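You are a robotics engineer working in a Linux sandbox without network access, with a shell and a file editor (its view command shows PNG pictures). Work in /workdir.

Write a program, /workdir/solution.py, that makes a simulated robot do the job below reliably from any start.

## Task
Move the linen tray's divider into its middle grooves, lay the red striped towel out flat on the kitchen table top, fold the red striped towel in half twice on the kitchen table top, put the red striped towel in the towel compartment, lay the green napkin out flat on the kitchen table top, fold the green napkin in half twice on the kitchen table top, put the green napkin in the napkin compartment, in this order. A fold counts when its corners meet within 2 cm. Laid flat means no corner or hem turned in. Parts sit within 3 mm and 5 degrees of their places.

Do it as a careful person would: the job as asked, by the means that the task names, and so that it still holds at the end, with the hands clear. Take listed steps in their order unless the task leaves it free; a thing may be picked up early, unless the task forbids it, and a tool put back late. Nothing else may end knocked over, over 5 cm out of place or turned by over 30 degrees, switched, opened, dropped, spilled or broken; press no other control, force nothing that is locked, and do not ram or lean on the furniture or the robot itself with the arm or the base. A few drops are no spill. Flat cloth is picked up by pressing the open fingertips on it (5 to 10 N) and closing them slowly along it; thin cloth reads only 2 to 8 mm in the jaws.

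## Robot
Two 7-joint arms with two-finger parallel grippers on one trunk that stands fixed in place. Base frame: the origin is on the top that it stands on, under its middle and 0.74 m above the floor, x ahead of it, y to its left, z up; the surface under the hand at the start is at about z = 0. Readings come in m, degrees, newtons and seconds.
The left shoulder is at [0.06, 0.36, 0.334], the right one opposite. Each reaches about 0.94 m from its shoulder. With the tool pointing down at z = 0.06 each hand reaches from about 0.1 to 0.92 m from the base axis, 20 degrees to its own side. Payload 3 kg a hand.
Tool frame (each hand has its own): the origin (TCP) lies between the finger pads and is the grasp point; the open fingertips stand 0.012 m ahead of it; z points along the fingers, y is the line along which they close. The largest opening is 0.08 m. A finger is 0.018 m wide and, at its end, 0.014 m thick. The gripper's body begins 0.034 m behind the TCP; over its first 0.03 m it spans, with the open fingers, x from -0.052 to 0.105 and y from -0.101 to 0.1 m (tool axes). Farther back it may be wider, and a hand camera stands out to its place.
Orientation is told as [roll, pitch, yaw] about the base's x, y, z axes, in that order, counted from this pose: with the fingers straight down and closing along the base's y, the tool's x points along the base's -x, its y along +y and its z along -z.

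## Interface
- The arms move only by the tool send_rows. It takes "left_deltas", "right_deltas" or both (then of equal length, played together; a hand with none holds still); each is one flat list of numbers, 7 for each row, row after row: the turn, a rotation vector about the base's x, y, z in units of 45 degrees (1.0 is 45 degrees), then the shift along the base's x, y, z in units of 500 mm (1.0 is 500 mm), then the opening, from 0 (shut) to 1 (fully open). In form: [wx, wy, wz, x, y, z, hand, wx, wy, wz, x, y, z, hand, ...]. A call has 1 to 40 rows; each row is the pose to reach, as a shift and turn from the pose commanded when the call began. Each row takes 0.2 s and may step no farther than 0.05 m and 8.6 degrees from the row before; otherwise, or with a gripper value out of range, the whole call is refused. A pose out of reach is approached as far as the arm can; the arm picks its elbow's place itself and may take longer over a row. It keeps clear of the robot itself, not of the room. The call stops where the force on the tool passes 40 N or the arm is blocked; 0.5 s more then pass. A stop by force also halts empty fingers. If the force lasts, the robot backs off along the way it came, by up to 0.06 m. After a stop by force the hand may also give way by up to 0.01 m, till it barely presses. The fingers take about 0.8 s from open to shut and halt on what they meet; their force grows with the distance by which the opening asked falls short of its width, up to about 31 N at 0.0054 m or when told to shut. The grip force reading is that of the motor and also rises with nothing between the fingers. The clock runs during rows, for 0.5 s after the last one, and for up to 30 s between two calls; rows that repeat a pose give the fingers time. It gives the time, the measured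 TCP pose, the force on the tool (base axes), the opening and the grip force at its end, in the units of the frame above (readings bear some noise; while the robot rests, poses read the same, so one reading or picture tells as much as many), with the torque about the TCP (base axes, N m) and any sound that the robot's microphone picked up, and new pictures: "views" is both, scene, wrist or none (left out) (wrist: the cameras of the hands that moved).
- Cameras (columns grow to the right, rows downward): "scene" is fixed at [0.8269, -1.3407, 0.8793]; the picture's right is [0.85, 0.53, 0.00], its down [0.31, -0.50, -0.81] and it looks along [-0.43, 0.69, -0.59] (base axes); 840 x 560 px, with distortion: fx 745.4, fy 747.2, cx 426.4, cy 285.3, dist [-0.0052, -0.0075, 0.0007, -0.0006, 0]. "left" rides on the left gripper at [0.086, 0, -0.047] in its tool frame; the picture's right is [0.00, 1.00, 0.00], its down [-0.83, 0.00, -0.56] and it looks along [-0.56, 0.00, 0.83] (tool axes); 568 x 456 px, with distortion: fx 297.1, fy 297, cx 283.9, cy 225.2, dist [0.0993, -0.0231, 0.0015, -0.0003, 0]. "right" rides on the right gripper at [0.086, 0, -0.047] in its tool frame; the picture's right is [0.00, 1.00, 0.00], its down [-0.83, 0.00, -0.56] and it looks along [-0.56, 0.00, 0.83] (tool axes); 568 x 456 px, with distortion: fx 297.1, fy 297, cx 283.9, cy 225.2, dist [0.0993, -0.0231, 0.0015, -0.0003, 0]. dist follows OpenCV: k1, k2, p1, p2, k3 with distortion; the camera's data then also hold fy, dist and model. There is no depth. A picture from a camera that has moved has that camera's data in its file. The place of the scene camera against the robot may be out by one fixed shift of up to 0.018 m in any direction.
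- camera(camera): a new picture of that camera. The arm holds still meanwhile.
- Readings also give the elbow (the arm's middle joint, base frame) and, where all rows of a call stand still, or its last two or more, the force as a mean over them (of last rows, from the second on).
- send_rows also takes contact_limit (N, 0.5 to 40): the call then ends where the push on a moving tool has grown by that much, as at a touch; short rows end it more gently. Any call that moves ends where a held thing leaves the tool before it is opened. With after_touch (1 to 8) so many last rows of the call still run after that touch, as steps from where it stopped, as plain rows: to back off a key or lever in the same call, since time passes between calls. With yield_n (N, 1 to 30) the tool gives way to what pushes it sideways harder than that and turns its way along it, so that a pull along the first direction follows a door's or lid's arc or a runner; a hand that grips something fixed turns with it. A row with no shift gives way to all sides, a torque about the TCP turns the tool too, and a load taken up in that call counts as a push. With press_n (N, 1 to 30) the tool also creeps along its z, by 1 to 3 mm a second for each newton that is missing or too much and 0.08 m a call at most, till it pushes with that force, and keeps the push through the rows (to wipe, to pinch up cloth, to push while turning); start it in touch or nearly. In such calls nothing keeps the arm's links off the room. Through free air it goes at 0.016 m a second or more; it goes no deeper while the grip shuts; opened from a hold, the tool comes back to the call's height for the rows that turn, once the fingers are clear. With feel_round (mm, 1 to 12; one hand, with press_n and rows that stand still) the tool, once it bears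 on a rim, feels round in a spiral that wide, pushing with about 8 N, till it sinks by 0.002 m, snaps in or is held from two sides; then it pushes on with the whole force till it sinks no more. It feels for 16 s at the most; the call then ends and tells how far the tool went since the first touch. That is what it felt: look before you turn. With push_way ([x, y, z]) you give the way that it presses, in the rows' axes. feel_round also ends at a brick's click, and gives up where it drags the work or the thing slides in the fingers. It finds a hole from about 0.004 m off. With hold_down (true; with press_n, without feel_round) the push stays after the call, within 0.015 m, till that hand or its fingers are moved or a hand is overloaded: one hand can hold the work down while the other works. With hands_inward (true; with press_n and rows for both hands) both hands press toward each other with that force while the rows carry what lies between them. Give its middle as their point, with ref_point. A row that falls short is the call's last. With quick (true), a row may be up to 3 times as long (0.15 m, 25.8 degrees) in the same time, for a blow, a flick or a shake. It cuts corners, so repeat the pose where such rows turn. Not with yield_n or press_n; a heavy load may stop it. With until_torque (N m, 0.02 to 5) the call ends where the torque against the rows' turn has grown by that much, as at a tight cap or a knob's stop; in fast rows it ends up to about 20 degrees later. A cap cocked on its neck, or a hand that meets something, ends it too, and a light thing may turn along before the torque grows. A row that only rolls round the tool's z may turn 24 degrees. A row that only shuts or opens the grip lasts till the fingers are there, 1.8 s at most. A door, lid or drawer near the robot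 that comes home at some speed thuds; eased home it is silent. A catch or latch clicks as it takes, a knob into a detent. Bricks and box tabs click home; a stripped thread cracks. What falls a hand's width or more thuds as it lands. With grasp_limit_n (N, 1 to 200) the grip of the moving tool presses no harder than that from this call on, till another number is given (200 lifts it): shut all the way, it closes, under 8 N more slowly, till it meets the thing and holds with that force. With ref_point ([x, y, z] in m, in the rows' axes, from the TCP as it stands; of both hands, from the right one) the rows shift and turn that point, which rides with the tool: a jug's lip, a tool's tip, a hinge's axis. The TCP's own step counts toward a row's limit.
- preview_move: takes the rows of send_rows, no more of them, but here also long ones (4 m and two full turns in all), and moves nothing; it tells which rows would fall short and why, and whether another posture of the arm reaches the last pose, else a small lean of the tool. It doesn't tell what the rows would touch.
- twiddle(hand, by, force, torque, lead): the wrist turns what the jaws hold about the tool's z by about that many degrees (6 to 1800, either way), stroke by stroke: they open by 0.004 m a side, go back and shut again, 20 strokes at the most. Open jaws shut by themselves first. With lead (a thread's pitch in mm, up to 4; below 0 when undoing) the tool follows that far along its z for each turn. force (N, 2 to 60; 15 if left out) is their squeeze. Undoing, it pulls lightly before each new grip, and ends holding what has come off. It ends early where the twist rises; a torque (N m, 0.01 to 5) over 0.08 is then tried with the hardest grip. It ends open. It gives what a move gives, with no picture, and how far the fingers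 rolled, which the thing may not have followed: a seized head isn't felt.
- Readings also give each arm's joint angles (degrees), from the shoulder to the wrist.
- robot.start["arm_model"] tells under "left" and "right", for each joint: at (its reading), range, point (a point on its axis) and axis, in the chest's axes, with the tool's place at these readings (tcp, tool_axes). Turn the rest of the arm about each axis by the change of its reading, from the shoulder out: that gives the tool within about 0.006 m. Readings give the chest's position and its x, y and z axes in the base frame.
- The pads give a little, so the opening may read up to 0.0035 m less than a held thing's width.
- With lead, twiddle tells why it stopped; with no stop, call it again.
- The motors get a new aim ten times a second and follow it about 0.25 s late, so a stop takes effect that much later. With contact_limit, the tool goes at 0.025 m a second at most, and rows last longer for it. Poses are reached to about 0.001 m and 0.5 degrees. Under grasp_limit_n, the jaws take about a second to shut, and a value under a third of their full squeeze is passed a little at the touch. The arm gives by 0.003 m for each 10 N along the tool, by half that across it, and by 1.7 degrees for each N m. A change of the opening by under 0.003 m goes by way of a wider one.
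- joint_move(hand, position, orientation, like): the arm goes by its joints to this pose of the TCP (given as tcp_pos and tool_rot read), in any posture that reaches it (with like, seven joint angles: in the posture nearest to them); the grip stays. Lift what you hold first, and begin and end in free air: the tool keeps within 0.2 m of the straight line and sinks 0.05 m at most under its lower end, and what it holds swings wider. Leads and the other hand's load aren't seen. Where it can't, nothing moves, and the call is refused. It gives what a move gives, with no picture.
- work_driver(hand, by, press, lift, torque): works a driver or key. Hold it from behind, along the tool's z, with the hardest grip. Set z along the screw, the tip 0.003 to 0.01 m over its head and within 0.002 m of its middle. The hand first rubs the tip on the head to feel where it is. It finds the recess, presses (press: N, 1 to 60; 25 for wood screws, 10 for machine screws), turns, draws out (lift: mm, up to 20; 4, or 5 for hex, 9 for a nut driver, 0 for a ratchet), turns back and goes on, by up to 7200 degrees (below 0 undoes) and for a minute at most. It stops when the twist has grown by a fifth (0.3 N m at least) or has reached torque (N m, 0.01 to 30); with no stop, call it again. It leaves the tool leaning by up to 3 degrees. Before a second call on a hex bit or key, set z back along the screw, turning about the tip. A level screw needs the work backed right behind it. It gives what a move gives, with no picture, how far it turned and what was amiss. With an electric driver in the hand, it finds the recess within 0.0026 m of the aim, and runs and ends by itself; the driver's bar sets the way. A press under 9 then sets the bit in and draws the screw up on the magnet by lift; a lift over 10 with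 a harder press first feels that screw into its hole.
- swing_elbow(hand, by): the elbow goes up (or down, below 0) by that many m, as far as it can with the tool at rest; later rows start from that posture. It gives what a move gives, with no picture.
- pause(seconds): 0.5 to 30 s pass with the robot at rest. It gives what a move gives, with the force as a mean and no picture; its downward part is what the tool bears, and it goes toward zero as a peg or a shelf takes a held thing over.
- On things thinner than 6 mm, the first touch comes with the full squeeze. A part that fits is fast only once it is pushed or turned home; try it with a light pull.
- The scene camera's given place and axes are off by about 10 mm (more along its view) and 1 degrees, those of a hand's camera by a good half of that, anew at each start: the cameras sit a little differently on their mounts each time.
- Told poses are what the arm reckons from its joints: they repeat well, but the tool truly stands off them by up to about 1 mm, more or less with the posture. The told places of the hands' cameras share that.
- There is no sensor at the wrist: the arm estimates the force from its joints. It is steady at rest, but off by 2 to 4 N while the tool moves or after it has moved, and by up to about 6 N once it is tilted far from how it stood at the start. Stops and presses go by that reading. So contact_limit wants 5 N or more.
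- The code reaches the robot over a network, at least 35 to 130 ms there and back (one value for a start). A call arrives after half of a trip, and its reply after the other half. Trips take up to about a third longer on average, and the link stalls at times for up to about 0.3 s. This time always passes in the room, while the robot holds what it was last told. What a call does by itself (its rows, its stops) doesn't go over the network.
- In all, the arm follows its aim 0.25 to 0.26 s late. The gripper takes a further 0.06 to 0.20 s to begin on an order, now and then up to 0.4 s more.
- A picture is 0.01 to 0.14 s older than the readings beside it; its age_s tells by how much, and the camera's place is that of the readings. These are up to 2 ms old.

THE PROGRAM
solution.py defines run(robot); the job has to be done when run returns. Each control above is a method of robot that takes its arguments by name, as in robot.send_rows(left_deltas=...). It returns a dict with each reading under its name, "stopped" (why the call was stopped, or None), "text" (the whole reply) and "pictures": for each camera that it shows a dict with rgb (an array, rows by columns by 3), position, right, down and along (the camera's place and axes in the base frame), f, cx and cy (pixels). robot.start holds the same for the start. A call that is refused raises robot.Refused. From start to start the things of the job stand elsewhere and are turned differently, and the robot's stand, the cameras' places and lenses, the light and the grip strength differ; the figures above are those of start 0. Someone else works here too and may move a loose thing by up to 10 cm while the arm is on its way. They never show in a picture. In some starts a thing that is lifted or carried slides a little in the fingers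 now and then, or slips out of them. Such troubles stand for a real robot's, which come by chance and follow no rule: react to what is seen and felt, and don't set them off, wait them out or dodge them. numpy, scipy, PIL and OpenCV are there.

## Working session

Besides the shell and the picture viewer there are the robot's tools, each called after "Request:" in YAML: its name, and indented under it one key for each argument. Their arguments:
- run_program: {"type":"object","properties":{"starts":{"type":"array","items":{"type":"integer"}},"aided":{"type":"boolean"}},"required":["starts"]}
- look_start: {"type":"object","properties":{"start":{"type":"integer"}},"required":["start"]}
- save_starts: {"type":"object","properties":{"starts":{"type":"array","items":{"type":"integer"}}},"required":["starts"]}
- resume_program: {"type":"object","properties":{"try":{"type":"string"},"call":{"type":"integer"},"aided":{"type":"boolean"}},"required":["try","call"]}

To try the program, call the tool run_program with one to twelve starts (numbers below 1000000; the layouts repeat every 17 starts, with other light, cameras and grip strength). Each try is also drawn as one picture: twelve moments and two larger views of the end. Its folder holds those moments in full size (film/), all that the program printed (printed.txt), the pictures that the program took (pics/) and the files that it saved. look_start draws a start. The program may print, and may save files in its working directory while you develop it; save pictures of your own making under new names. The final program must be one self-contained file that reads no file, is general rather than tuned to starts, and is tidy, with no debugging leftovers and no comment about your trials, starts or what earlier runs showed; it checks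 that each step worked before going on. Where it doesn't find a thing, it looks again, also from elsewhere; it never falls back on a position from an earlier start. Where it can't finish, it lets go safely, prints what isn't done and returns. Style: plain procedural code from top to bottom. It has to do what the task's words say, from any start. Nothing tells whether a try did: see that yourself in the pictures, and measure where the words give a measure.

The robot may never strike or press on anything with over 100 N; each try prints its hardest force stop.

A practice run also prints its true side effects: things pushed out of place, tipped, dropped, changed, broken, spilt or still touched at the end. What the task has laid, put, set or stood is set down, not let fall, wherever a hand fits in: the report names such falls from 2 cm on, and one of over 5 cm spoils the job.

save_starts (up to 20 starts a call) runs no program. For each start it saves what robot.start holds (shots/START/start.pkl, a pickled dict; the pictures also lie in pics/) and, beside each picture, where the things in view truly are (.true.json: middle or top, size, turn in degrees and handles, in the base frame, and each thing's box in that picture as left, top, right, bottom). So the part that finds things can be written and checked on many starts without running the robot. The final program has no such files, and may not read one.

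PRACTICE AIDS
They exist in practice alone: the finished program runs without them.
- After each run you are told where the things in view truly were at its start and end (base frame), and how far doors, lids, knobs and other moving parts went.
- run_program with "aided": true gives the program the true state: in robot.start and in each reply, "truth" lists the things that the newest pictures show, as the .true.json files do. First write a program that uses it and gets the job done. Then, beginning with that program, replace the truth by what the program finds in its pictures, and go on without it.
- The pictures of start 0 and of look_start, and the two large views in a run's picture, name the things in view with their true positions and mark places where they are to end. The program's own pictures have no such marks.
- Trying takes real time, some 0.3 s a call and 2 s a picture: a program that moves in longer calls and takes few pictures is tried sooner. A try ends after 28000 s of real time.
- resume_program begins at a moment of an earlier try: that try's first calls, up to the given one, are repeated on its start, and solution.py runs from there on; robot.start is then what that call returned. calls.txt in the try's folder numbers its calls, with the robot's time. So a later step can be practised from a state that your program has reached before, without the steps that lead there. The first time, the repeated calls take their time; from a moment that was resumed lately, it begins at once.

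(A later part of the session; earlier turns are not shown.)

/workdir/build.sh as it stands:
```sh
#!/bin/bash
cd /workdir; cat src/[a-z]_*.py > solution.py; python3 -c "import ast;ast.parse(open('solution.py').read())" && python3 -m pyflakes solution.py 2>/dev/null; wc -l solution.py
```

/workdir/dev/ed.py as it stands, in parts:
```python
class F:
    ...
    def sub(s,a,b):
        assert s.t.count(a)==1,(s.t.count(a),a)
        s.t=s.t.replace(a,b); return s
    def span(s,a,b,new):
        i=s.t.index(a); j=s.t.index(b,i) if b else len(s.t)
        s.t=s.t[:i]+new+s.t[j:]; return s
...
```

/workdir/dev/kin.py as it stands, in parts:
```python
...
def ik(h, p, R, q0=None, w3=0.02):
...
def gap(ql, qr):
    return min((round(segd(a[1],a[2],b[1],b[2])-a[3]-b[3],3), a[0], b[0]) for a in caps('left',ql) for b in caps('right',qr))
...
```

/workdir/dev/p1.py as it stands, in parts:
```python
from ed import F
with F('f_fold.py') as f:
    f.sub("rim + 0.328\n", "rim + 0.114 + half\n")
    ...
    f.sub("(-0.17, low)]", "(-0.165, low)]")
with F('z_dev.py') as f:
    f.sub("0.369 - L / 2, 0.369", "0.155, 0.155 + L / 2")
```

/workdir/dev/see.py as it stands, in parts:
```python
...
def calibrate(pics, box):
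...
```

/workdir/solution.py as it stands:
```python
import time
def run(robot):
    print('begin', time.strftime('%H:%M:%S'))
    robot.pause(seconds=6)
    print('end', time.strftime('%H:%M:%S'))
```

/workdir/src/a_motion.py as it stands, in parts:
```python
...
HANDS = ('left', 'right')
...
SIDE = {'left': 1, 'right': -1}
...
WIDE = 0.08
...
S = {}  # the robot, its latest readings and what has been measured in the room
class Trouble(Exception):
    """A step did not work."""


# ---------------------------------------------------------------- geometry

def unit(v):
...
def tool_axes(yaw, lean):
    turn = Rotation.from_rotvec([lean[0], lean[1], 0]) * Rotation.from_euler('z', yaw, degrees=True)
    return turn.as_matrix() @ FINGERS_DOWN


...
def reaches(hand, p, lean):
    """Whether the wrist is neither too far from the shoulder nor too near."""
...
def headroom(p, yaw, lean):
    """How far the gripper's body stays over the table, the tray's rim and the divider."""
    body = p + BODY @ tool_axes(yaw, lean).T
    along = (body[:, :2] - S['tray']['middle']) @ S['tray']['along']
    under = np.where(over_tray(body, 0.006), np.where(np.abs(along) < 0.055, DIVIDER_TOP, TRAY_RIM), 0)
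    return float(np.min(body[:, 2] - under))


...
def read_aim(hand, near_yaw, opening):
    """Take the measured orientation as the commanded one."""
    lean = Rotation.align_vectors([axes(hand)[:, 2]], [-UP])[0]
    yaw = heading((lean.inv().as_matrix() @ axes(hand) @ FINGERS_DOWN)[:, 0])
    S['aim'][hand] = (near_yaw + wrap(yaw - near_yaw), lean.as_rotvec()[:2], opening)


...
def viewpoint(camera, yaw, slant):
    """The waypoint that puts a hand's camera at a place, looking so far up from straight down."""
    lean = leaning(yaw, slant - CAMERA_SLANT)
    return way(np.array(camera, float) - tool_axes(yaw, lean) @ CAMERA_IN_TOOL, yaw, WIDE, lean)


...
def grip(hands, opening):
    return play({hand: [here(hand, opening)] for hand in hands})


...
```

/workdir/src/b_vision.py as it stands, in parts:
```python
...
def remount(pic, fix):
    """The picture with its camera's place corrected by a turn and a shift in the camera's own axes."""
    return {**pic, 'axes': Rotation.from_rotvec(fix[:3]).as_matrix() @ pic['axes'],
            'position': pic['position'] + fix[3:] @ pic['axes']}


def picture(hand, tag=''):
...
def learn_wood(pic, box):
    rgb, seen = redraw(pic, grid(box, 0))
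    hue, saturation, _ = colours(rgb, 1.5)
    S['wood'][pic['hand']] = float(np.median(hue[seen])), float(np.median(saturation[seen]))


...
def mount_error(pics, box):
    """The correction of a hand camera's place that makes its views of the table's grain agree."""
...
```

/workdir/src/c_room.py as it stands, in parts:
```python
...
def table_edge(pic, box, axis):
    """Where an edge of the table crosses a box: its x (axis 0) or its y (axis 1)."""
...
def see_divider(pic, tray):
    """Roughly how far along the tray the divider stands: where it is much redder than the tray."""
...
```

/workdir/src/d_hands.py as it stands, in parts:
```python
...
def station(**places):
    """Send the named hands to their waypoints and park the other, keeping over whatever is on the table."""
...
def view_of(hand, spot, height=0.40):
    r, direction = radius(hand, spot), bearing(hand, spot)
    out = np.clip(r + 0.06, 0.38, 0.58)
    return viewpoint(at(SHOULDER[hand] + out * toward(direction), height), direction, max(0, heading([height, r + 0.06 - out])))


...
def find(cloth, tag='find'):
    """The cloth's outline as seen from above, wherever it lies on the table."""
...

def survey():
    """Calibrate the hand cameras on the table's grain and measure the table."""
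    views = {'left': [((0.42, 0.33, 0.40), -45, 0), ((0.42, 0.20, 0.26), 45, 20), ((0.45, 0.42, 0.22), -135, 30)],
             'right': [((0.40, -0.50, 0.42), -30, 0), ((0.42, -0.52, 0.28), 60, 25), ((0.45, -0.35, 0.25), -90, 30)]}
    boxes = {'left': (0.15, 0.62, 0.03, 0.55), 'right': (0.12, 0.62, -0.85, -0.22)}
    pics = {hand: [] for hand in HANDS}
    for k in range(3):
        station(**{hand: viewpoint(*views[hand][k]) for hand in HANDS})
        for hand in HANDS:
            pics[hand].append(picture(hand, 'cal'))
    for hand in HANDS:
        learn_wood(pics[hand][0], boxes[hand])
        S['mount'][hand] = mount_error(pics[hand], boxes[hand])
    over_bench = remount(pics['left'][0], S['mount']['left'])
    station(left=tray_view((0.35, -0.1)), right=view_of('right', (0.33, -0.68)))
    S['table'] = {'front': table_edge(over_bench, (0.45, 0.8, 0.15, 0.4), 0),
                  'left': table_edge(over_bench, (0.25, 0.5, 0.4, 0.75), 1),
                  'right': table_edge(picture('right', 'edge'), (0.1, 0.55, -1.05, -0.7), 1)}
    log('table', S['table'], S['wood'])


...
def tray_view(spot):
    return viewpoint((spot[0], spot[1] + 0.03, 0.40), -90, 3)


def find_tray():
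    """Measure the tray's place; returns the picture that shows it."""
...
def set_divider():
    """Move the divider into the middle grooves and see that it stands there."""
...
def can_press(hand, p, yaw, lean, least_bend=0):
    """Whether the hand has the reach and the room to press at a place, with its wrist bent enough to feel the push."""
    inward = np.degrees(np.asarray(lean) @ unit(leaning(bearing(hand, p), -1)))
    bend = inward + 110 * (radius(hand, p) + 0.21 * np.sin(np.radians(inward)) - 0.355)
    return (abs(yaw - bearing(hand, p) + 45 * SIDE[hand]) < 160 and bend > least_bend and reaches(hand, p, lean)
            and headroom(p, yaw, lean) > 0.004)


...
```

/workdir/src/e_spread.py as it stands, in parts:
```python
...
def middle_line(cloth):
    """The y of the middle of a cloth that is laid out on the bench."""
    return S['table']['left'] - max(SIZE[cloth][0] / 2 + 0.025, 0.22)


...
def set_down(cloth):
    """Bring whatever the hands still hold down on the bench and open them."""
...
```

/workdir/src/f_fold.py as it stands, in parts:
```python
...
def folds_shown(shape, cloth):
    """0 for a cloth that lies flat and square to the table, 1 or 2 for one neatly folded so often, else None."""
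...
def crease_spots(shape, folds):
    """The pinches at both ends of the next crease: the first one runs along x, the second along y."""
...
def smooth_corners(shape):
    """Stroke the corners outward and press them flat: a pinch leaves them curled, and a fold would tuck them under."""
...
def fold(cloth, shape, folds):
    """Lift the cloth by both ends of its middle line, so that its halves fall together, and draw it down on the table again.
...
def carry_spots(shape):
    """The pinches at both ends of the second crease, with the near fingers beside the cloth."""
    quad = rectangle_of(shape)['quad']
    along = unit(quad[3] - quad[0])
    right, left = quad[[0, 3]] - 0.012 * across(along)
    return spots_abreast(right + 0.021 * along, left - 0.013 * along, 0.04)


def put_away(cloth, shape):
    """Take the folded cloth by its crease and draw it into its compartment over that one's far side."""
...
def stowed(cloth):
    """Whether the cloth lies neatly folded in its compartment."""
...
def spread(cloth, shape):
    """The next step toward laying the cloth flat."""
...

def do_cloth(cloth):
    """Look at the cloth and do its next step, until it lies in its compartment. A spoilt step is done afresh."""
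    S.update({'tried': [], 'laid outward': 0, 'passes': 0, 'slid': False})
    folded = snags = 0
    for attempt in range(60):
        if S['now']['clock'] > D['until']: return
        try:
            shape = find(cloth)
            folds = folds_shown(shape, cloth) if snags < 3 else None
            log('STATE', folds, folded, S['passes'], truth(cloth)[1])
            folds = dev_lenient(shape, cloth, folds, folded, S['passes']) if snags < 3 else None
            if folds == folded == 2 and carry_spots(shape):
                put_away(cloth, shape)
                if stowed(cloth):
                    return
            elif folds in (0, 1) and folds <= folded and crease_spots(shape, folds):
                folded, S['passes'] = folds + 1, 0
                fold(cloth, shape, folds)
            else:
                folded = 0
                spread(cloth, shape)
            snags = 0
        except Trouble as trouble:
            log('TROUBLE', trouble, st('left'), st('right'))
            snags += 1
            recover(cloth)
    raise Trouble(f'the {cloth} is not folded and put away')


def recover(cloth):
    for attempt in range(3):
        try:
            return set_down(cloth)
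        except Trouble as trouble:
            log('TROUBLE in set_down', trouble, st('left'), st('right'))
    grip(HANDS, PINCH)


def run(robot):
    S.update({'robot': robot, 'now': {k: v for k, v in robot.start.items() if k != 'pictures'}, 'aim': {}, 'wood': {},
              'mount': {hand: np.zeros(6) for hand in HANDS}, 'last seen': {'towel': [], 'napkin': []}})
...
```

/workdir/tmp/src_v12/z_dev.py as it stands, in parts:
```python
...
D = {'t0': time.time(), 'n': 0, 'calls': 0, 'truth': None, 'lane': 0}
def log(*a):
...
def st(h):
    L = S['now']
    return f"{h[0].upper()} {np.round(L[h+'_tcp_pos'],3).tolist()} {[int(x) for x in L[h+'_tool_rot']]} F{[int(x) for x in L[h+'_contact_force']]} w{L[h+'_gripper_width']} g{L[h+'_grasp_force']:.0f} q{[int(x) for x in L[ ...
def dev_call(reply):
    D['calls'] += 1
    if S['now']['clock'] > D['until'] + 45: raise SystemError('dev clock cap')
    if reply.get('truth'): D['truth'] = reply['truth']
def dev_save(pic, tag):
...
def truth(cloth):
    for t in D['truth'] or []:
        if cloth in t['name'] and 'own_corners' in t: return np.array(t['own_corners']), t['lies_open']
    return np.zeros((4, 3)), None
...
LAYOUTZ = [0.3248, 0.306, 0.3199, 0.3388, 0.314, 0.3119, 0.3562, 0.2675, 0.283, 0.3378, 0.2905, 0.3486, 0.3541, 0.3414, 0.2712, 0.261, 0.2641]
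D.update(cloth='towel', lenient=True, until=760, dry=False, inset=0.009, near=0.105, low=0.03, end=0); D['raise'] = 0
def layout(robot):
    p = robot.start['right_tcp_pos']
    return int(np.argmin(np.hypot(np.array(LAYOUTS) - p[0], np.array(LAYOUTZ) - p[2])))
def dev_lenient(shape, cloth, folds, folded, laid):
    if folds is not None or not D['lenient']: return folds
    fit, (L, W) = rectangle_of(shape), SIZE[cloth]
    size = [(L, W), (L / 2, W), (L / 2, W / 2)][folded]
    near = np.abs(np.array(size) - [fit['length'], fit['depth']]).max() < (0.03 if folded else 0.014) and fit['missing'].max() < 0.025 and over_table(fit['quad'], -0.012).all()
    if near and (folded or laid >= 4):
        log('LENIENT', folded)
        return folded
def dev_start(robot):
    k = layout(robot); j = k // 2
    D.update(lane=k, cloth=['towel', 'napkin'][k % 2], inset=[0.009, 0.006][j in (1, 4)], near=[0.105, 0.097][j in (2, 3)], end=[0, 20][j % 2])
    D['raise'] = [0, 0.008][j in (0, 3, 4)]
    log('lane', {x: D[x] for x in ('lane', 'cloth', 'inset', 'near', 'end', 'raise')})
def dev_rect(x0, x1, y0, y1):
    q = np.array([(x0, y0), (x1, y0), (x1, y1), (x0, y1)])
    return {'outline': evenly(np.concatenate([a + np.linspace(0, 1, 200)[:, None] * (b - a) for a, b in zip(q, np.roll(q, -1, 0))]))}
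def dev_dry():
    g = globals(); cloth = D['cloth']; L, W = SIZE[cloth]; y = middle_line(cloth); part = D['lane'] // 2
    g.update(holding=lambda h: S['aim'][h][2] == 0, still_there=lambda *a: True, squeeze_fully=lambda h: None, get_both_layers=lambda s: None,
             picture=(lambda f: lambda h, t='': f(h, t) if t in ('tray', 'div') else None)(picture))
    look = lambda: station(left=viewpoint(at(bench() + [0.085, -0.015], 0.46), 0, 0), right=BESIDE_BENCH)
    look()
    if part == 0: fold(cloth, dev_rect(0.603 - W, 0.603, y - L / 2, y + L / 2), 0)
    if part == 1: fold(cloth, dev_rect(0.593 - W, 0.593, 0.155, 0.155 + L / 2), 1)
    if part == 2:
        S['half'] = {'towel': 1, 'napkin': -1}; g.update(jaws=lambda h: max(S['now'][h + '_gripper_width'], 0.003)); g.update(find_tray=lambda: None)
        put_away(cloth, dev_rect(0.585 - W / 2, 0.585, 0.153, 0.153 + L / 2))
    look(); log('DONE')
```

```bash
cd /workdir; ./build.sh; cd dev; head -40 o.py; cat > k4.py <<'EOF'
import o,kin,numpy as np,sys
from o import *
G=o.__dict__
def show(ws):
    out=[];qs={}
    for h,w in ws.items():
        yaw=w[1] if w[1] is not None else S['aim'][h][0]
        q,e=kin.ik(h,w[0],tool_axes(yaw,w[2])); qs[h]=q
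        out.append(f"{h[0]}{np.round(w[0]*1000).astype(int).tolist()} {'' if reaches(h,w[0],w[2]) else 'REACH '}{'' if e<2 else 'ERR '}ln{np.round(np.degrees(w[2])).astype(int).tolist()} hr{headroom(w[0],yaw,w[2])*1000:.0f} q4 {q[3]:.0f} q6 {q[5]:.0f} q7 {q[6]:.0f} cp {can_press(h,w[0],yaw,w[2])}")
        S['now'][h+'_tcp_pos']=w[0]; S['aim'][h]=(yaw,w[2],0)
    a=kin.gap(qs['left'],qs['right']); print('  ',*out,f"gap {a[0]*1000:.0f}{a[1][0]}{a[2][0]}")
nop=lambda *a,**k:None
G.update(move=lambda step=0,ease=0,**w:[show({h:w[h][i] for h in w}) for i in range(len(w['left']))],play=nop,lift_off=nop,st=nop,here=nop)
S.update({'now':{},'aim':{},'last seen':{},'half':{'towel':1,'napkin':-1}})
for cloth in SIZE:
    L,W=SIZE[cloth]; y=middle_line(cloth); print(cloth)
    for x in (0.603,0.59):
        sh=dev_rect(x-W,x,y-L/2,y+L/2); sh['middle']=np.array([x-W/2,y]); smooth_corners(sh)
    for x0 in (0.44,0.43,0.42,0.41,0.40,0.39):
        print(x0,[bool(carry_spots(dev_rect(x0,x0+W/2,y0,y0+L/2))) for y0 in (0.12,0.13,0.14,0.15,0.16,0.17)])
EOF
python3 k4.py
```

```text
1753 solution.py
import kin, sys, pickle, glob, os, numpy as np, cv2
for _f in sorted(glob.glob('/workdir/src/[a-z]_*.py')): exec(compile(open(_f).read(), _f, 'exec'))
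D['quiet'] = True
S.update(table=dict(front=0.608, left=0.536, right=-0.90), tray=dict(middle=np.array([0.353, -0.097]), along=np.array([1.0, 0]), length=0.424, width=0.276), wood={}, mount={})
def load(f):
    d = pickle.load(open(f, 'rb')); d['hand'] = h = f.split('/')[-1].split('_')[1]; s = f.split('/')[-2].split('start')[-1]
    d['pic']['rgb'] = np.ascontiguousarray(cv2.imdecode(d['png'], 1)[:, :, ::-1])
    if 'S' in d: S.update(d['S']); S['now'] = d['now']
    elif h != 'scene':
        raw = d['pic']; S['now'] = d['now'] = d['last']
        def conv(raw, L): return {'rgb': raw['rgb'], 'hand': h, 'opening': L[h + '_gripper_width'], 'tool': (np.array(L[h + '_tcp_pos']), kin.rot(*L[h + '_tool_rot'])), 'position': raw['position'], 'axes': np.array([raw['right'], raw['down'], raw['along']]), 'lens': np.array([[raw['f'], 0, raw['cx']], [0, raw['fy'], raw['cy']], [0, 0, 1]]), 'dist': raw['dist']}
        d['pic'] = remount(conv(raw, d['now']), np.load(f'/workdir/tmp/fix_{s}_{h}.npy'))
        c = pickle.load(open(sorted(glob.glob(os.path.dirname(f) + f'/s*_{h}_cal.pkl'))[0], 'rb')); c['pic']['rgb'] = np.ascontiguousarray(cv2.imdecode(c['png'], 1)[:, :, ::-1])
        learn_wood(conv(c['pic'], c['last']), (0.25, 0.55, 0.1, 0.45) if h == 'left' else (0.3, 0.55, -0.55, -0.3))
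    D['truth'] = d['truth']
    return d
def sheet(ims, cols, labels=None, W=None, out='/workdir/tmp/m.jpg'):
    ims = [np.ascontiguousarray(np.clip(i, 0, 255).astype(np.uint8)) for i in ims]
    if W: ims = [cv2.resize(i, (W, int(i.shape[0] * W / i.shape[1])), interpolation=cv2.INTER_AREA if W < i.shape[1] else cv2.INTER_CUBIC) for i in ims]
    for i, l in zip(ims, labels or []): cv2.putText(i, l, (4, 14), 0, 0.45, (0, 255, 255), 1)
    H = max(i.shape[0] for i in ims); Wd = max(i.shape[1] for i in ims)
    ims = [np.pad(i, ((0, H - i.shape[0] + 2), (0, Wd - i.shape[1] + 2), (0, 0))) for i in ims]
    while len(ims) % cols: ims.append(ims[0] * 0)
    cv2.imwrite(out, np.vstack([np.hstack(ims[r:r + cols]) for r in range(0, len(ims), cols)])[:, :, ::-1], [cv2.IMWRITE_JPEG_QUALITY, 90])
def lab(f): return f.split('/')[-2].split('start')[-1] + ' ' + f.split('/')[-1][1:-4]
def px(p, box): return (int(round((p[1] - box[2]) / MM)), int(round((p[0] - box[0]) / MM)))
def drawn(d, box, seg=True):
    rgb = np.ascontiguousarray(redraw(d['pic'], grid(box, 0.002))[0].astype(np.uint8))
    for cloth in ('towel', 'napkin'):
        sh = see_cloth(d['pic'], cloth, box) if seg else None
        if sh:
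            cv2.polylines(rgb, [np.array([px(p, box) for p in sh['outline']])], True, (0, 255, 255), 1)
            for c in sh['corners']:
                cv2.circle(rgb, px(c['at'], box), 7, (255, 255, 0), 1); cv2.putText(rgb, f"{c['flaw']:.1f}", tuple(np.add(px(c['at'], box), (7, -5)).tolist()), 0, 0.55, (255, 255, 0), 1)
        for p in truth(cloth)[0]: cv2.circle(rgb, px(p, box), 3, (0, 80, 255) if p[2] < 0.02 else (255, 0, 255), -1)
    return rgb
BOXES = {'B': (0.17, 0.65, 0.0, 0.6), 'A': (0.0, 0.65, -0.93, -0.4), 'T': (0.1, 0.6, -0.28, 0.1)}
if __name__ == '__main__':
    mode, cols, Wd = sys.argv[1], int(sys.argv[2]), int(sys.argv[3]); fs = sys.argv[4:]
    sheet([load(f)['pic']['rgb'] if mode == 'raw' else drawn(load(f), BOXES[mode.upper()], mode.isupper()) for f in fs], cols, [lab(f) for f in fs], Wd)
towel
   r[560, 124, 64] ln[-16, 0] hr71 q4 77 q6 63 q7 -39 cp True l[560, 468, 64] ln[0, 0] hr98 q4 134 q6 23 q7 -102 cp True gap 124wl
   r[560, 124, 23] ln[-16, 0] hr30 q4 75 q6 60 q7 -39 cp True l[560, 468, 23] ln[0, 0] hr57 q4 133 q6 18 q7 -102 cp True gap 124wl
   r[595, 89, 19] ln[-16, 0] hr19 q4 75 q6 59 q7 -42 cp True l[595, 503, 19] ln[0, 0] hr53 q4 124 q6 22 q7 -105 cp True gap 185wl
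   r[331, 124, 64] ln[-32, 0] hr65 q4 100 q6 70 q7 -19 cp True l[331, 468, 64] ln[-5, 9] hr78 q4 168 q6 20 q7 -116 cp True gap 43wl
   r[331, 124, 23] ln[-32, 0] hr24 q4 99 q6 66 q7 -19 cp True l[331, 468, 23] ln[-5, 9] hr37 q4 166 q6 11 q7 -116 cp True gap 44wl
   r[296, 89, 19] ln[-32, 0] hr6 q4 110 q6 61 q7 -16 cp True l[296, 503, 19] ln[-5, 9] hr33 q4 168 q6 9 q7 -121 cp True gap 107wl
   r[547, 124, 64] ln[-16, 0] hr71 q4 80 q6 61 q7 -38 cp True l[547, 468, 64] ln[0, 0] hr98 q4 137 q6 22 q7 -103 cp True gap 124wl
   r[547, 124, 23] ln[-16, 0] hr30 q4 78 q6 59 q7 -38 cp True l[547, 468, 23] ln[0, 0] hr57 q4 135 q6 17 q7 -103 cp True gap 124wl
   r[582, 89, 19] ln[-16, 0] hr19 q4 78 q6 57 q7 -41 cp True l[582, 503, 19] ln[0, 0] hr53 q4 127 q6 21 q7 -105 cp True gap 185wl
   r[318, 124, 64] ln[-37, 3] hr55 q4 95 q6 78 q7 -20 cp True l[318, 468, 64] ln[-6, 10] hr74 q4 169 q6 22 q7 -118 cp True gap 28wl
   r[318, 124, 23] ln[-37, 3] hr14 q4 94 q6 75 q7 -19 cp True l[318, 468, 23] ln[-6, 10] hr33 q4 167 q6 13 q7 -118 cp True gap 28wl
   r[283, 89, 19] ln[-37, 3] hr9 q4 106 q6 69 q7 -17 cp True l[283, 503, 19] ln[-6, 10] hr29 q4 169 q6 11 q7 -123 cp True gap 91wl
0.44 [False, False, True, True, True, True]
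0.43 [False, False, True, True, True, True]
0.42 [False, False, True, True, True, True]
0.41 [False, False, True, True, True, True]
0.4 [False, False, True, True, True, True]
0.39 [False, False, True, True, True, True]
napkin
   r[560, 198, 64] ln[0, 0] hr98 q4 72 q6 52 q7 -42 cp True l[560, 434, 64] ln[0, 0] hr98 q4 136 q6 22 q7 -98 cp True gap 93wl
   r[560, 198, 23] ln[0, 0] hr57 q4 70 q6 49 q7 -42 cp True l[560, 434, 23] ln[0, 0] hr57 q4 134 q6 17 q7 -98 cp True gap 93wl
   r[595, 163, 19] ln[0, 0] hr53 q4 70 q6 49 q7 -46 cp True l[595, 469, 19] ln[0, 0] hr53 q4 126 q6 21 q7 -102 cp True gap 153wl
   r[324, 198, 64] ln[0, 0] hr98 q4 112 q6 33 q7 -25 cp True l[324, 434, 64] ln[-6, 12] hr72 q4 169 q6 23 q7 -111 cp True gap 82wl
   r[324, 198, 23] ln[0, 0] hr57 q4 110 q6 30 q7 -25 cp True l[324, 434, 23] ln[-6, 12] hr31 q4 167 q6 14 q7 -111 cp True gap 81wl
   r[289, 163, 19] ln[0, 0] hr53 q4 120 q6 24 q7 -24 cp True l[289, 469, 19] ln[-6, 12] hr27 q4 170 q6 11 q7 -115 cp True gap 142sl
   r[547, 198, 64] ln[0, 0] hr98 q4 76 q6 50 q7 -41 cp True l[547, 434, 64] ln[0, 0] hr98 q4 138 q6 21 q7 -99 cp True gap 93wl
   r[547, 198, 23] ln[0, 0] hr57 q4 73 q6 48 q7 -41 cp True l[547, 434, 23] ln[0, 0] hr57 q4 136 q6 16 q7 -99 cp True gap 93wl
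   r[582, 163, 19] ln[0, 0] hr53 q4 74 q6 47 q7 -45 cp True l[582, 469, 19] ln[0, 0] hr53 q4 128 q6 20 q7 -102 cp True gap 153wl
   r[311, 198, 64] ln[0, 0] hr98 q4 113 q6 33 q7 -24 cp True l[311, 434, 64] ln[-5, 11] hr74 q4 172 q6 21 q7 -112 cp True gap 80wl
   r[311, 198, 23] ln[0, 0] hr57 q4 111 q6 29 q7 -24 cp True l[311, 434, 23] ln[-5, 11] hr33 q4 170 q6 11 q7 -112 cp True gap 80wl
   r[276, 163, 19] ln[0, 0] hr53 q4 121 q6 24 q7 -22 cp True l[276, 469, 19] ln[-5, 11] hr29 q4 173 q6 8 q7 -117 cp True gap 131sl
0.44 [False, False, True, True, True, True]
0.43 [False, False, True, True, True, True]
0.42 [False, False, True, True, True, True]
0.41 [False, False, True, True, True, True]
0.4 [False, False, True, True, True, True]
0.39 [False, False, True, True, True, True]
```

```bash
cd /workdir/dev; python3 r.py 023 0,1,2,3,4,5,6,7,8,9,10,11 | cut -c1-200; python3 s.py 023 0,1,2,3
```

```text
0 271.3 fold1 gap 12 miss [1 1 0 0] stray 2 len 219 dep 315 x 286..603 y 168..388 (604 174 1) (290 178 1) (288 170 4) (604 172 13) STATE 1 1 
1 263.4 fold1 gap 29 miss [ 4  8 13  3] stray 9 len 159 dep 323 x 284..611 y 166..333 (606 170 6) (613 197 -2) (290 169 3) (283 178 1) STATE None
1 752.0 fold1 gap 22 miss [ 1 18  4 12] stray 10 len 158 dep 326 x 287..616 y 167..329 (289 172 5) (298 186 20) (612 192 17) (599 182 20) STATE None
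2 326.2 fold1 gap 23 miss [20  7  3 10] stray 15 len 216 dep 318 x 276..604 y 172..390 (605 178 1) (290 178 1) (272 193 1) (588 172 10) STATE None
2 665.4 fold1 gap 40 miss [5 5 9 3] stray 8 len 214 dep 315 x 289..615 y 167..388 (302 176 1) (615 212 4) (611 172 3) (296 176 10) STATE 1 1 
3 316.8 fold1 gap 44 miss [3 3 1 0] stray 2 len 160 dep 324 x 285..611 y 168..330 (287 172 5) (318 203 1) (609 171 3) (611 174 11) STATE 1 1 
3 358.2 fold2 gap 14 miss [1 2 2 1] stray 2 len 162 dep 163 x 446..617 y 155..329 (608 168 1) (615 175 7) (616 170 9) (614 172 14) STATE 2 2 
5 234.2 fold1 gap  8 miss [4 5 0 1] stray 4 len 160 dep 323 x 280..605 y 165..329 (604 177 1) (604 168 1) (282 175 4) (280 174 3) STATE 1 1 
6 295.6 fold1 gap 31 miss [1 3 1 2] stray 2 len 216 dep 316 x 284..604 y 168..390 (603 172 1) (305 196 1) (283 174 3) (600 170 4) STATE 1 1 
6 336.9 fold2 gap 24 miss [1 1 0 1] stray 3 len 220 dep 154 x 447..605 y 156..382 (613 170 18) (597 181 12) (603 160 1) (611 168 22) STATE 2 2 
6 403.1 STOW  gap 25 miss [4 1 2 1] stray 4 len 220 dep 42 x 484..528 y -211..10 (532 -204 26) (519 -196 19) (525 -213 7) (531 -202 29) elbow [38.
7 249.5 fold1 gap  6 miss [4 5 2 0] stray 4 len 161 dep 326 x 281..609 y 166..329 (606 175 1) (609 172 6) (287 173 3) (284 174 1) STATE 1 1 
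7 295.1 fold2 gap 10 miss [1 3 3 2] stray 2 len 163 dep 165 x 442..614 y 155..330 (612 174 3) (614 171 9) (607 172 1) (614 177 2) STATE 2 2 
7 355.2 STOW  gap 17 miss [2 5 1 3] stray 2 len 162 dep 164 x 159..330 y -155..16 (321 -152 10) (324 -145 20) (317 -155 7) (321 -154 9) elbow [20.
8 537.3 fold1 gap 13 miss [2 4 1 0] stray 5 len 218 dep 318 x 285..605 y 167..386 (286 177 1) (602 176 1) (603 172 3) (291 170 12) STATE 1 1 
8 582.1 fold2 gap 14 miss [0 5 2 2] stray 5 len 219 dep 160 x 444..607 y 156..376 (601 163 4) (606 164 5) (604 163 6) (594 157 1) STATE 2 2 
8 645.3 STOW  gap 11 miss [4 0 2 3] stray 1 len 221 dep 43 x 385..429 y -217..8 (529 -208 11) (531 -207 13) (530 -207 15) (523 -212 7) elbow [23.
9 395.2 fold1 gap  5 miss [8 8 2 0] stray 6 len 160 dep 323 x 283..609 y 169..332 (611 174 1) (606 172 2) (287 177 1) (290 175 1) STATE 1 1 
9 441.6 fold2 gap 10 miss [1 0 3 1] stray 1 len 162 dep 160 x 447..610 y 155..326 (612 162 4) (612 166 7) (603 166 1) (606 168 1) STATE 2 2 
9 496.0 STOW  gap 15 miss [0 5 4 2] stray 3 len 161 dep 165 x 148..328 y -159..19 (315 -158 15) (300 -161 16) (307 -156 8) (309 -153 8) elbow [52.
10 282.5 fold1 gap 25 miss [18  3  1  5] stray 15 len 216 dep 326 x 268..603 y 171..390 (604 173 1) (287 173 1) (272 191 10) (588 171 2) STATE None
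10 507.9 fold1 gap 14 miss [0 1 2 3] stray 4 len 218 dep 318 x 285..605 y 167..389 (287 175 1) (603 175 1) (605 169 2) (291 169 14) STATE 1 1 
10 548.5 fold2 gap 14 miss [0 4 2 1] stray 4 len 220 dep 161 x 447..613 y 155..381 (608 166 2) (614 170 5) (610 162 5) (603 161 1) STATE 2 2 
10 614.0 STOW  gap 31 miss [ 2 11  2  2] stray 53 len 210 dep 102 x 427..539 y -219..-7 (533 -212 7) (536 -206 19) (511 -224 12) (525 -215 7) elbow [2.2
11 268.1 fold1 gap 22 miss [4 5 0 1] stray 4 len 160 dep 325 x 282..610 y 166..330 (609 170 1) (609 170 2) (282 172 1) (298 188 1) STATE 1 1 
11 306.3 fold2 gap 12 miss [1 0 2 2] stray 1 len 163 dep 162 x 445..613 y 155..328 (614 169 11) (614 170 12) (610 167 1) (612 175 8) STATE 2 2 
== 0 lane: 0,cloth: towel,inset: 0.009,near: 0.105,end: 0,raise: 0.008
  29s[N 0.27] e0.5 R16 hang.445 e1.3 L29 hang.506 e2.9 RX133 T.495 next0.6 * R25 T.409 hung UNFLIP [-82.6,35.2,114.7,14.5,-36.8,61. 
  177s[N 0.84] hem1.2far R19 L22 T.412 OUT 
  214s[N 0.92] SLID 
  228s[0 1.0] R25 L25 FOLD FOLD 
  271s[1 0.51] * L37 ZIP .0078 [[.604,.188,.001],[.29,. TWO !the fingers did not get both layers! 
  309s[N 0.48] e0.3 LX103 hang.351 e0.3 * R25 hang.511 e2.3 * L39 T.449 next4.7 * R22 T.302 hung 
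  458s[N 0.39] e0.6 R22 hang.339 e4.0 L34 hang.418 e1.2 R19 T.399 nextinf !no second corner of the towel could be taken! UNFLIP [-116.4,-39.3,101.0,89.1,28.2,116 
  580s[N 0.25] e1.3 LX1 * hang.425 e0.6 R27 hang.503 e4.5 L32 T.445 nextinf !no second corner of the towel could be taken! 
  709s[N 0.18] e0.8 * R3 hang.310 e1.0 L25 hang.502 e1.2 * * R53 TB ^^^^^^^^^^^^^^^^^^^^^^ SystemError: dev clock cap 
== 1 lane: 1,cloth: napkin,inset: 0.009,near: 0.105,end: 0,raise: 0.008
  26s[N 0.18] e0.2 R3 hang.316 e5.8 L18 hang.419 e-0. R21 T.371 next0.7 R21 T.294 hung UNFLIP [-75.7,44.1,11.3,138.9,-44.9,67. 
  170s[N 0.9] hem0.8far R21 L23 T.287 OUT 
  211s[N 0.78] SLID 
  227s[0 1.0] R18 L18 FOLD FOLD 
  263s[N 0.5] LENIENT 1 L25 ZIP .0074 [[.598,.173,.005],[.6,.1 TWO !the fingers did not get both layers! 
  295s[N 0.47] e0.3 R23 hang.339 e0.5 L25 hang.345 e1.4 R3 hang.295 e0.5 L25 hang.322 e1.5 R3 hang.282 e0.4 L37 hang.32 e0.5 R23 T.276 nextinf !no second corner of the napkin could be taken! 
  533s[N 0.31] e0.4 R23 hang.415 e0.8 L35 T.360 next2.0 R71 * T.270 hung 
  644s[N 0.71] hem2.8near * R28 * L23 T.266 OUT 
  699s[N 0.75] SLID 
  714s[0 0.98] R21 L23 FOLD FOLD 
  752s[N 0.49] LENIENT 1 L23 (row 8 (right hand): LEFT TOOL; the command) !row 8 (right hand): LEFT TOOL; the comma!
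== 2 lane: 2,cloth: towel,inset: 0.006,near: 0.105,end: 20,raise: 0
  23s[N 0.27] e1.2 R72 hang.403 e0.3 L25 hang.458 e0.5 (row 7 (right hand): LEFT TOOL; the command) R43 T.479 next2.1 R29 T.395 hung 
  167s[N 0.42] e0.4 R29 hang.504 e0.5 * L18 T.522 next1.3 * R18 T.396 hung 
  290s[0 0.99] R22 L25 FOLD FOLD 
  326s[N 0.53] LENIENT 1 L36 ZIP .0133 [[.586,.184,.001],[.293,0 (row 4 (right hand): LEFT TOOL; the command) !row 4 (right hand): LEFT TOOL; the comma! 
  354s[N 0.46] e0.2 (reach:row 4 (row 4: joint 1 at its end (1 is at the shoulder); sho) UNFLIP [163.9,-66.9,-92.2,113.9,-69.4,76 R32 hang.333 e0.2 Lmiss e3.3 L22 hang.506 e3.6 R32 T.434 nextinf !no second corner of the towel could be taken! 
  515s[N 0.3] e1.2 L22 hang.497 e1.4 R25 T.529 next1.7 R18 T.392 hung 
  622s[0 0.99] (reach:row 24 (row 24: meet the other arm; short by 0) R25 L25 FOLD FOLD 
  665s[1 0.51] L25 ZIP .0079 [[.303,.193,.003],[.612,0 TWO !the fingers did not get both layers! 
  696s[N 0.51] e0.3 (reach:row 4 (row 4: joint 1 at its end (1 is at the shoulder); sho) UNFLIP [163.7,-7.4,-9.1,113.7,-72.1,80 RX13 hang.346 e1.9 L25 hang.532 e2.5 * R36 T.501 TB ^^^^^^^^^^^^^^^^^^^^^^ SystemError: dev clock cap 
== 3 lane: 3,cloth: napkin,inset: 0.006,near: 0.105,end: 20,raise: 0
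  23s[N 0.21] e0.5 R22 hang.312 e0.7 * L22 hang.410 e0.2 R34 * T.346 next2.4 * R2 T.244 hung UNFLIP [-78.7,39.8,112.1,139.8,-41.3,64. 
  174s[N 0.68] hem1.3near R2 L22 T.272 OUT 
  211s[N 0.79] SLID 
  226s[N 0.99] hem1.9near R22 L22 T.281 OUT 
  266s[N 0.91] SLID 
  280s[0 1.0] R22 L2 FOLD FOLD 
  316s[1 0.5] L22 (reach:row 2 (row 2: meet the other arm; short by 0.0) ZIP .0084 [[.304,.179,.004],[.336,0 TWO FOLD FOLD 
  358s[2 0.26] seat:yes R31 L25 PLOW !a pinch missed! 
  403s[N 0.25] e0.4 R31 hang.198 e0.6 L28 hang.226 e0.9 (40N) R22 hang.406 e0.5 L22 T.426 next3.6 R28 T.271 hung UNFLIP [-79.8,38.4,112.6,139.9,-39.8,63. 
  580s[N 0.51] e0.6 * * R11 hang.490 e0.9 L22 T.371 next3.7 R2 T.267 hung UNFLIP [-115.1,-5.1,92.0,87.4,35.1,121. 
  696s[N 0.42] e0.6 * R31 hang.328 e1.1 L25 (40N) hang.425 e0.9 R25 T.329 nextinf !no second corner of the napkin could be taken!
```

```bash
cd /workdir; head -c 1500 runs/023_start8/calls.txt; echo; sed -n 100,135p runs/023_start8/calls.txt | cut -c1-150; tail -3 runs/023_start8/log.txt | cut -c1-200; cat runs/023_start8/printed.txt | tail -5; ls runs/023_start8 | grep -v pkl
```

```text
1 2.6 s send_rows
2 2.7 s camera
3 2.9 s camera
4 5.9 s send_rows
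5 6.0 s camera
6 6.2 s camera
7 11.4 s send_rows
8 11.5 s camera
9 11.7 s camera
10 16.3 s send_rows
11 16.5 s camera
12 18.7 s send_rows
13 18.9 s camera
14 23.9 s send_rows
15 25.4 s swing_elbow
16 25.5 s camera
17 28.0 s send_rows
18 28.1 s camera
19 33.0 s send_rows
20 33.1 s camera
21 34.4 s send_rows
22 36.2 s send_rows
23 39.6 s send_rows
24 40.4 s send_rows
25 41.6 s send_rows
26 43.5 s send_rows
27 48.1 s send_rows
28 49.5 s send_rows
29 50.7 s send_rows
30 55.5 s send_rows
31 55.6 s camera
32 60.0 s send_rows
33 60.1 s camera
34 62.7 s send_rows
35 62.8 s camera
36 64.0 s send_rows
37 65.8 s send_rows
38 74.0 s send_rows
39 74.9 s send_rows
40 76.4 s send_rows
41 77.6 s send_rows
42 79.6 s send_rows
43 88.1 s send_rows
44 89.7 s pause
45 89.8 s camera
46 96.1 s send_rows
47 97.1 s send_rows
48 98.3 s send_rows
49 101.0 s send_rows
50 102.6 s send_rows
51 102.7 s camera
52 104.4 s send_rows
53 104.5 s camera
54 105.7 s send_rows
55 107.5 s send_rows
56 111.2 s send_rows
57 112.0 s send_rows
58 113.2 s send_rows
59 114.0 s send_rows
60 118.6 s send_rows
61 120.2 s pause
62 120.4 s camera
63 125.8 s send_rows
64 127.6 s send_rows
65 127.8 s camera
66 129.6 s send_rows
67 129.7 s camera
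68 131.0 s send_rows
69 132.8 s send_rows
70 145.6 s send_rows
71 146.4 s send_rows
72 148.7 s send_rows
73 149.9 s send_rows
74 152.5 s send_rows
75 153.3 s send_rows
76 159.8 s send_rows
77 161.7 s send_rows
78 164.7 s s
100 212.2 s send_rows
101 217.0 s send_rows
102 218.6 s pause
103 218.7 s camera
104 225.2 s send_rows
105 226.7 s send_rows
106 227.9 s send_rows
107 230.5 s send_rows
108 232.3 s send_rows
109 232.5 s camera
110 234.8 s send_rows
111 235.0 s camera
112 236.2 s send_rows
113 238.0 s send_rows
114 245.4 s send_rows
115 246.2 s send_rows
116 247.4 s send_rows
117 248.2 s send_rows
118 253.3 s send_rows
119 254.9 s pause
120 255.0 s camera
121 260.5 s send_rows
122 262.3 s send_rows
123 262.4 s camera
124 264.3 s send_rows
125 264.4 s camera
126 265.6 s send_rows
127 267.4 s send_rows
128 271.5 s send_rows
129 272.3 s send_rows
130 274.0 s send_rows
131 276.6 s send_rows
132 277.4 s send_rows
133 284.5 s send_rows
134 287.6 s send_rows
135 291.2 s send_rows
[3429s 791.3 c379]    !! stopped in row 4 (left hand): the force on the tool changed by as much as was asked; the commanded pose now li [] L [0.447, 0.481, 0.372] [0, -8, -89] F[0, -4, 1] w0.0024 g28 
[3429s 791.3 c379] TAUT 0.2732 1.5005 L [0.447, 0.481, 0.372] [0, -8, -89] F[0, -4, 1] w0.0024 g28 q[-127, 55, 122, 135, -35, 82, -74] R [0.446, 0.208, 0.372] [0, -8, 90] F[-1, 1, 1] w0.0021 g30 q[-79
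[3443s 794.7 c380] hung [[[0.651, 0.384, 0.07], [0.611, 0.336, -0.014], [0.621, 0.271, -0.193], [0.66, 0.17, 0.082]], 0.19]
calls.txt
film
film.png
log.txt
pics
printed.txt
solution.py
```

```bash
cd /workdir/dev; cat > e1.py <<'EOF'
from ed import F
with F('a_motion.py') as f:
    f.sub('''    """A step did not work."""
''','''    """A step did not work."""


MISHAPS = (Trouble, ValueError, LookupError, TypeError, cv2.error)  # the latter come of a picture that shows too little
''')
with F('c_room.py') as f:
    f.span('def survey():', None, '''def calibrate(shift):
    """Calibrate the hand cameras on the table's grain and measure the table, with the usual viewpoints shifted."""
    views = {'left': [((0.42, 0.33, 0.40), -45, 0), ((0.42, 0.20, 0.26), 45, 20), ((0.45, 0.42, 0.22), -135, 30)],
             'right': [((0.40, -0.50, 0.42), -30, 0), ((0.42, -0.52, 0.28), 60, 25), ((0.45, -0.35, 0.25), -90, 30)]}
    boxes = {'left': (0.15, 0.62, 0.03, 0.55), 'right': (0.12, 0.62, -0.85, -0.22)}
    pics, S['mount'] = {hand: [] for hand in HANDS}, {hand: np.zeros(6) for hand in HANDS}
    for k in range(3):
        station(**{hand: viewpoint(views[hand][k][0] + shift * [1, SIDE[hand], 1], *views[hand][k][1:]) for hand in HANDS})
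        for hand in HANDS:
            pics[hand].append(picture(hand, 'cal'))
    for hand in HANDS:
        learn_wood(pics[hand][0], boxes[hand])
        S['mount'][hand] = mount_error(pics[hand], boxes[hand])
    over_bench = remount(pics['left'][0], S['mount']['left'])
    station(left=tray_view((0.35, -0.1)), right=view_of('right', (0.33, -0.68 - shift[1])))
    S['table'] = {'front': table_edge(over_bench, (0.45, 0.8, 0.15, 0.4), 0),
                  'left': table_edge(over_bench, (0.25, 0.5, 0.4, 0.75), 1),
                  'right': table_edge(picture('right', 'edge'), (0.1, 0.55, -1.05, -0.7), 1)}
    log('table', S['table'], S['wood'])


def survey():
    """Get to know the cameras and the table, looking again from elsewhere if an edge does not show."""
    for shift in ((0, 0, 0), (0.04, 0.05, 0.03), (0.07, -0.04, 0.02)):
        try:
            return calibrate(np.array(shift))
        except MISHAPS as trouble:
            print('Looking again:', trouble)
    raise Trouble('the table could not be measured')
''')
with F('f_fold.py') as f:
    f.span('def do_cloth(cloth):', None, '''def do_cloth(cloth):
    """Look at the cloth and do its next step, until it lies in its compartment. A spoilt step is done afresh."""
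    S.update({'tried': [], 'laid outward': 0, 'passes': 0, 'slid': False})
    folded = snags = 0
    while S['now']['clock'] < S['give up'] and snags < 12:
        try:
            shape = find(cloth)
            folds = folds_shown(shape, cloth) if snags < 3 else None
            log('STATE', folds, folded, S['passes'], truth(cloth)[1])
            folds = dev_lenient(shape, cloth, folds, folded, S['passes']) if snags < 3 else None
            if folds == folded == 2 and carry_spots(shape):
                print(f'Putting the {cloth} away.')
                put_away(cloth, shape)
                if stowed(cloth):
                    return
            elif folds in (0, 1) and folds <= folded and crease_spots(shape, folds):
                print(f'Folding the {cloth}: fold {folds + 1}.')
                folded, S['passes'] = folds + 1, 0
                fold(cloth, shape, folds)
            else:
                print(f'Laying the {cloth} out.')
                folded = 0
                spread(cloth, shape)
            snags = 0
        except MISHAPS as trouble:
            print('That did not work:', trouble)
            log('TROUBLE', trouble, st('left'), st('right'), '' if isinstance(trouble, Trouble) else traceback.format_exc())
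            snags += 1
            recover(cloth)
    raise Trouble(f'too many tries with the {cloth}')


def recover(cloth):
    """Leave both hands empty, with the cloth set down."""
    for _ in range(3):
        try:
            return set_down(cloth)
        except Trouble as trouble:
            print('Setting down again:', trouble)
            log('TROUBLE in set_down', trouble, st('left'), st('right'))
    grip(HANDS, PINCH)


# ---------------------------------------------------------------- the job

PATIENCE = 4500  # seconds


def what_is_amiss():
    """A last look at the tray."""
    divider = see_divider(find_tray(), S['tray'])
    amiss = ['the divider'] if divider is None or abs(divider) > 0.008 else []
    return amiss + [f'the {cloth}' for cloth in SIZE if not stowed(cloth)]


def run(robot):
    S.update({'robot': robot, 'now': {k: v for k, v in robot.start.items() if k != 'pictures'}, 'aim': {}, 'wood': {},
              'last seen': {cloth: [] for cloth in SIZE}, 'give up': robot.start['clock'] + PATIENCE})
    for hand in HANDS:
        read_aim(hand, 0, WIDE)
    undone = ['the divider', 'the towel', 'the napkin']
    dev_start(robot)
    try:
        survey()
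        set_divider()
        undone.remove('the divider')
        for cloth in dev_order(('towel', 'napkin')):
            do_cloth(cloth)
            undone.remove(f'the {cloth}')
        undone = what_is_amiss()
    except MISHAPS as trouble:
        print('Stopped:', trouble)
        log('STOPPED', traceback.format_exc())
    try:
        station()
    except MISHAPS as trouble:
        print('The hands could not be parked:', trouble)
    print('Not done: ' + ', '.join(undone) + '.' if undone else 'The divider is set and both cloths are folded and put away.')
    log('END', undone)
''')
with F('z_dev.py') as f:
    f.sub("D.update(cloth='towel', lenient=True, until=760, dry=False, inset=0.009, near=0.105, low=0.03, end=0); D['raise'] = 0","D.update(cloth='towel', lenient=True, until=600, swap=True)")
    f.sub("    if S['now']['clock'] > D['until'] + 45: raise SystemError('dev clock cap')\n","    if S['now']['clock'] > D['until'] + 25: raise SystemError('dev clock cap')\n")
    f.span("def dev_start(robot):","def dev_rect","""def dev_start(robot):
    D['lane'] = layout(robot); S['give up'] = D['until']
    log('lane', D['lane'])
def dev_order(order):
    for cloth in order[::-1] if D['swap'] and D['lane'] % 2 else order:
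        D['cloth'] = cloth; log('CLOTH', cloth)
        yield cloth
""")
    f.span("def dev_dry():",None,"")
EOF
PYTHONPATH=. python3 e1.py; cd ..; ./build.sh
```

```text
1756 solution.py
Traceback (most recent call last):
  File "/workdir/dev/e1.py", line 10, in <module>
        f.span('def survey():', None, '''def calibrate(shift):
        ~~~~~~^^^^^^^^^^^^^^^^^^^^^^^^^^^^^^^^^^^^^^^^^^^^^^^^
        """Calibrate the hand cameras on the table's grain and measure the table, with the usual viewpoints shifted."""
        ^^^^^^^^^^^^^^^^^^^^^^^^^^^^^^^^^^^^^^^^^^^^^^^^^^^^^^^^^^^^^^^^^^^^^^^^^^^^^^^^^^^^^^^^^^^^^^^^^^^^^^^^^^^^^^^
    ...<26 lines>...
        raise Trouble('the table could not be measured')
        ^^^^^^^^^^^^^^^^^^^^^^^^^^^^^^^^^^^^^^^^^^^^^^^^
    ''')
    ^^^^
  File "/workdir/dev/ed.py", line 7, in span
    i=s.t.index(a); j=s.t.index(b,i) if b else len(s.t)
ValueError: substring not found
```

```bash
cd /workdir/dev; python3 - <<'EOF'
t=open('e1.py').read()
i=t.index("with F('a_motion.py')"); j=t.index("with F('c_room.py')")
t=t[:i]+t[j:]
t=t.replace("with F('c_room.py')","with F('d_hands.py')").replace("f.span('def survey():', None,","f.span('def survey():', '\\n\\n# ---------------------------------------------------------------- the divider',")
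open('e1.py','w').write(t)
EOF
PYTHONPATH=. python3 e1.py; cd ..; ./build.sh; grep -n "MISHAPS" solution.py; sed -n '/^def survey/,/^DIVIDER_GRIP/p' solution.py; python3 -m pyflakes solution.py; python3 -c "
import solution"
```

```text
1783 solution.py
32:MISHAPS = (Trouble, ValueError, LookupError, TypeError, cv2.error)  # the latter come of a picture that shows too little
782:        except MISHAPS as trouble:
1675:        except MISHAPS as trouble:
1721:    except MISHAPS as trouble:
1726:    except MISHAPS as trouble:
def survey():
    """Get to know the cameras and the table, looking again from elsewhere if an edge does not show."""
    for shift in ((0, 0, 0), (0.04, 0.05, 0.03), (0.07, -0.04, 0.02)):
        try:
            return calibrate(np.array(shift))
        except MISHAPS as trouble:
            print('Looking again:', trouble)
    raise Trouble('the table could not be measured')


# ---------------------------------------------------------------- the divider
DIVIDER_GRIP = 0.06  # the height at which the fingers take the standing divider
python3.13: No module named pyflakes
```

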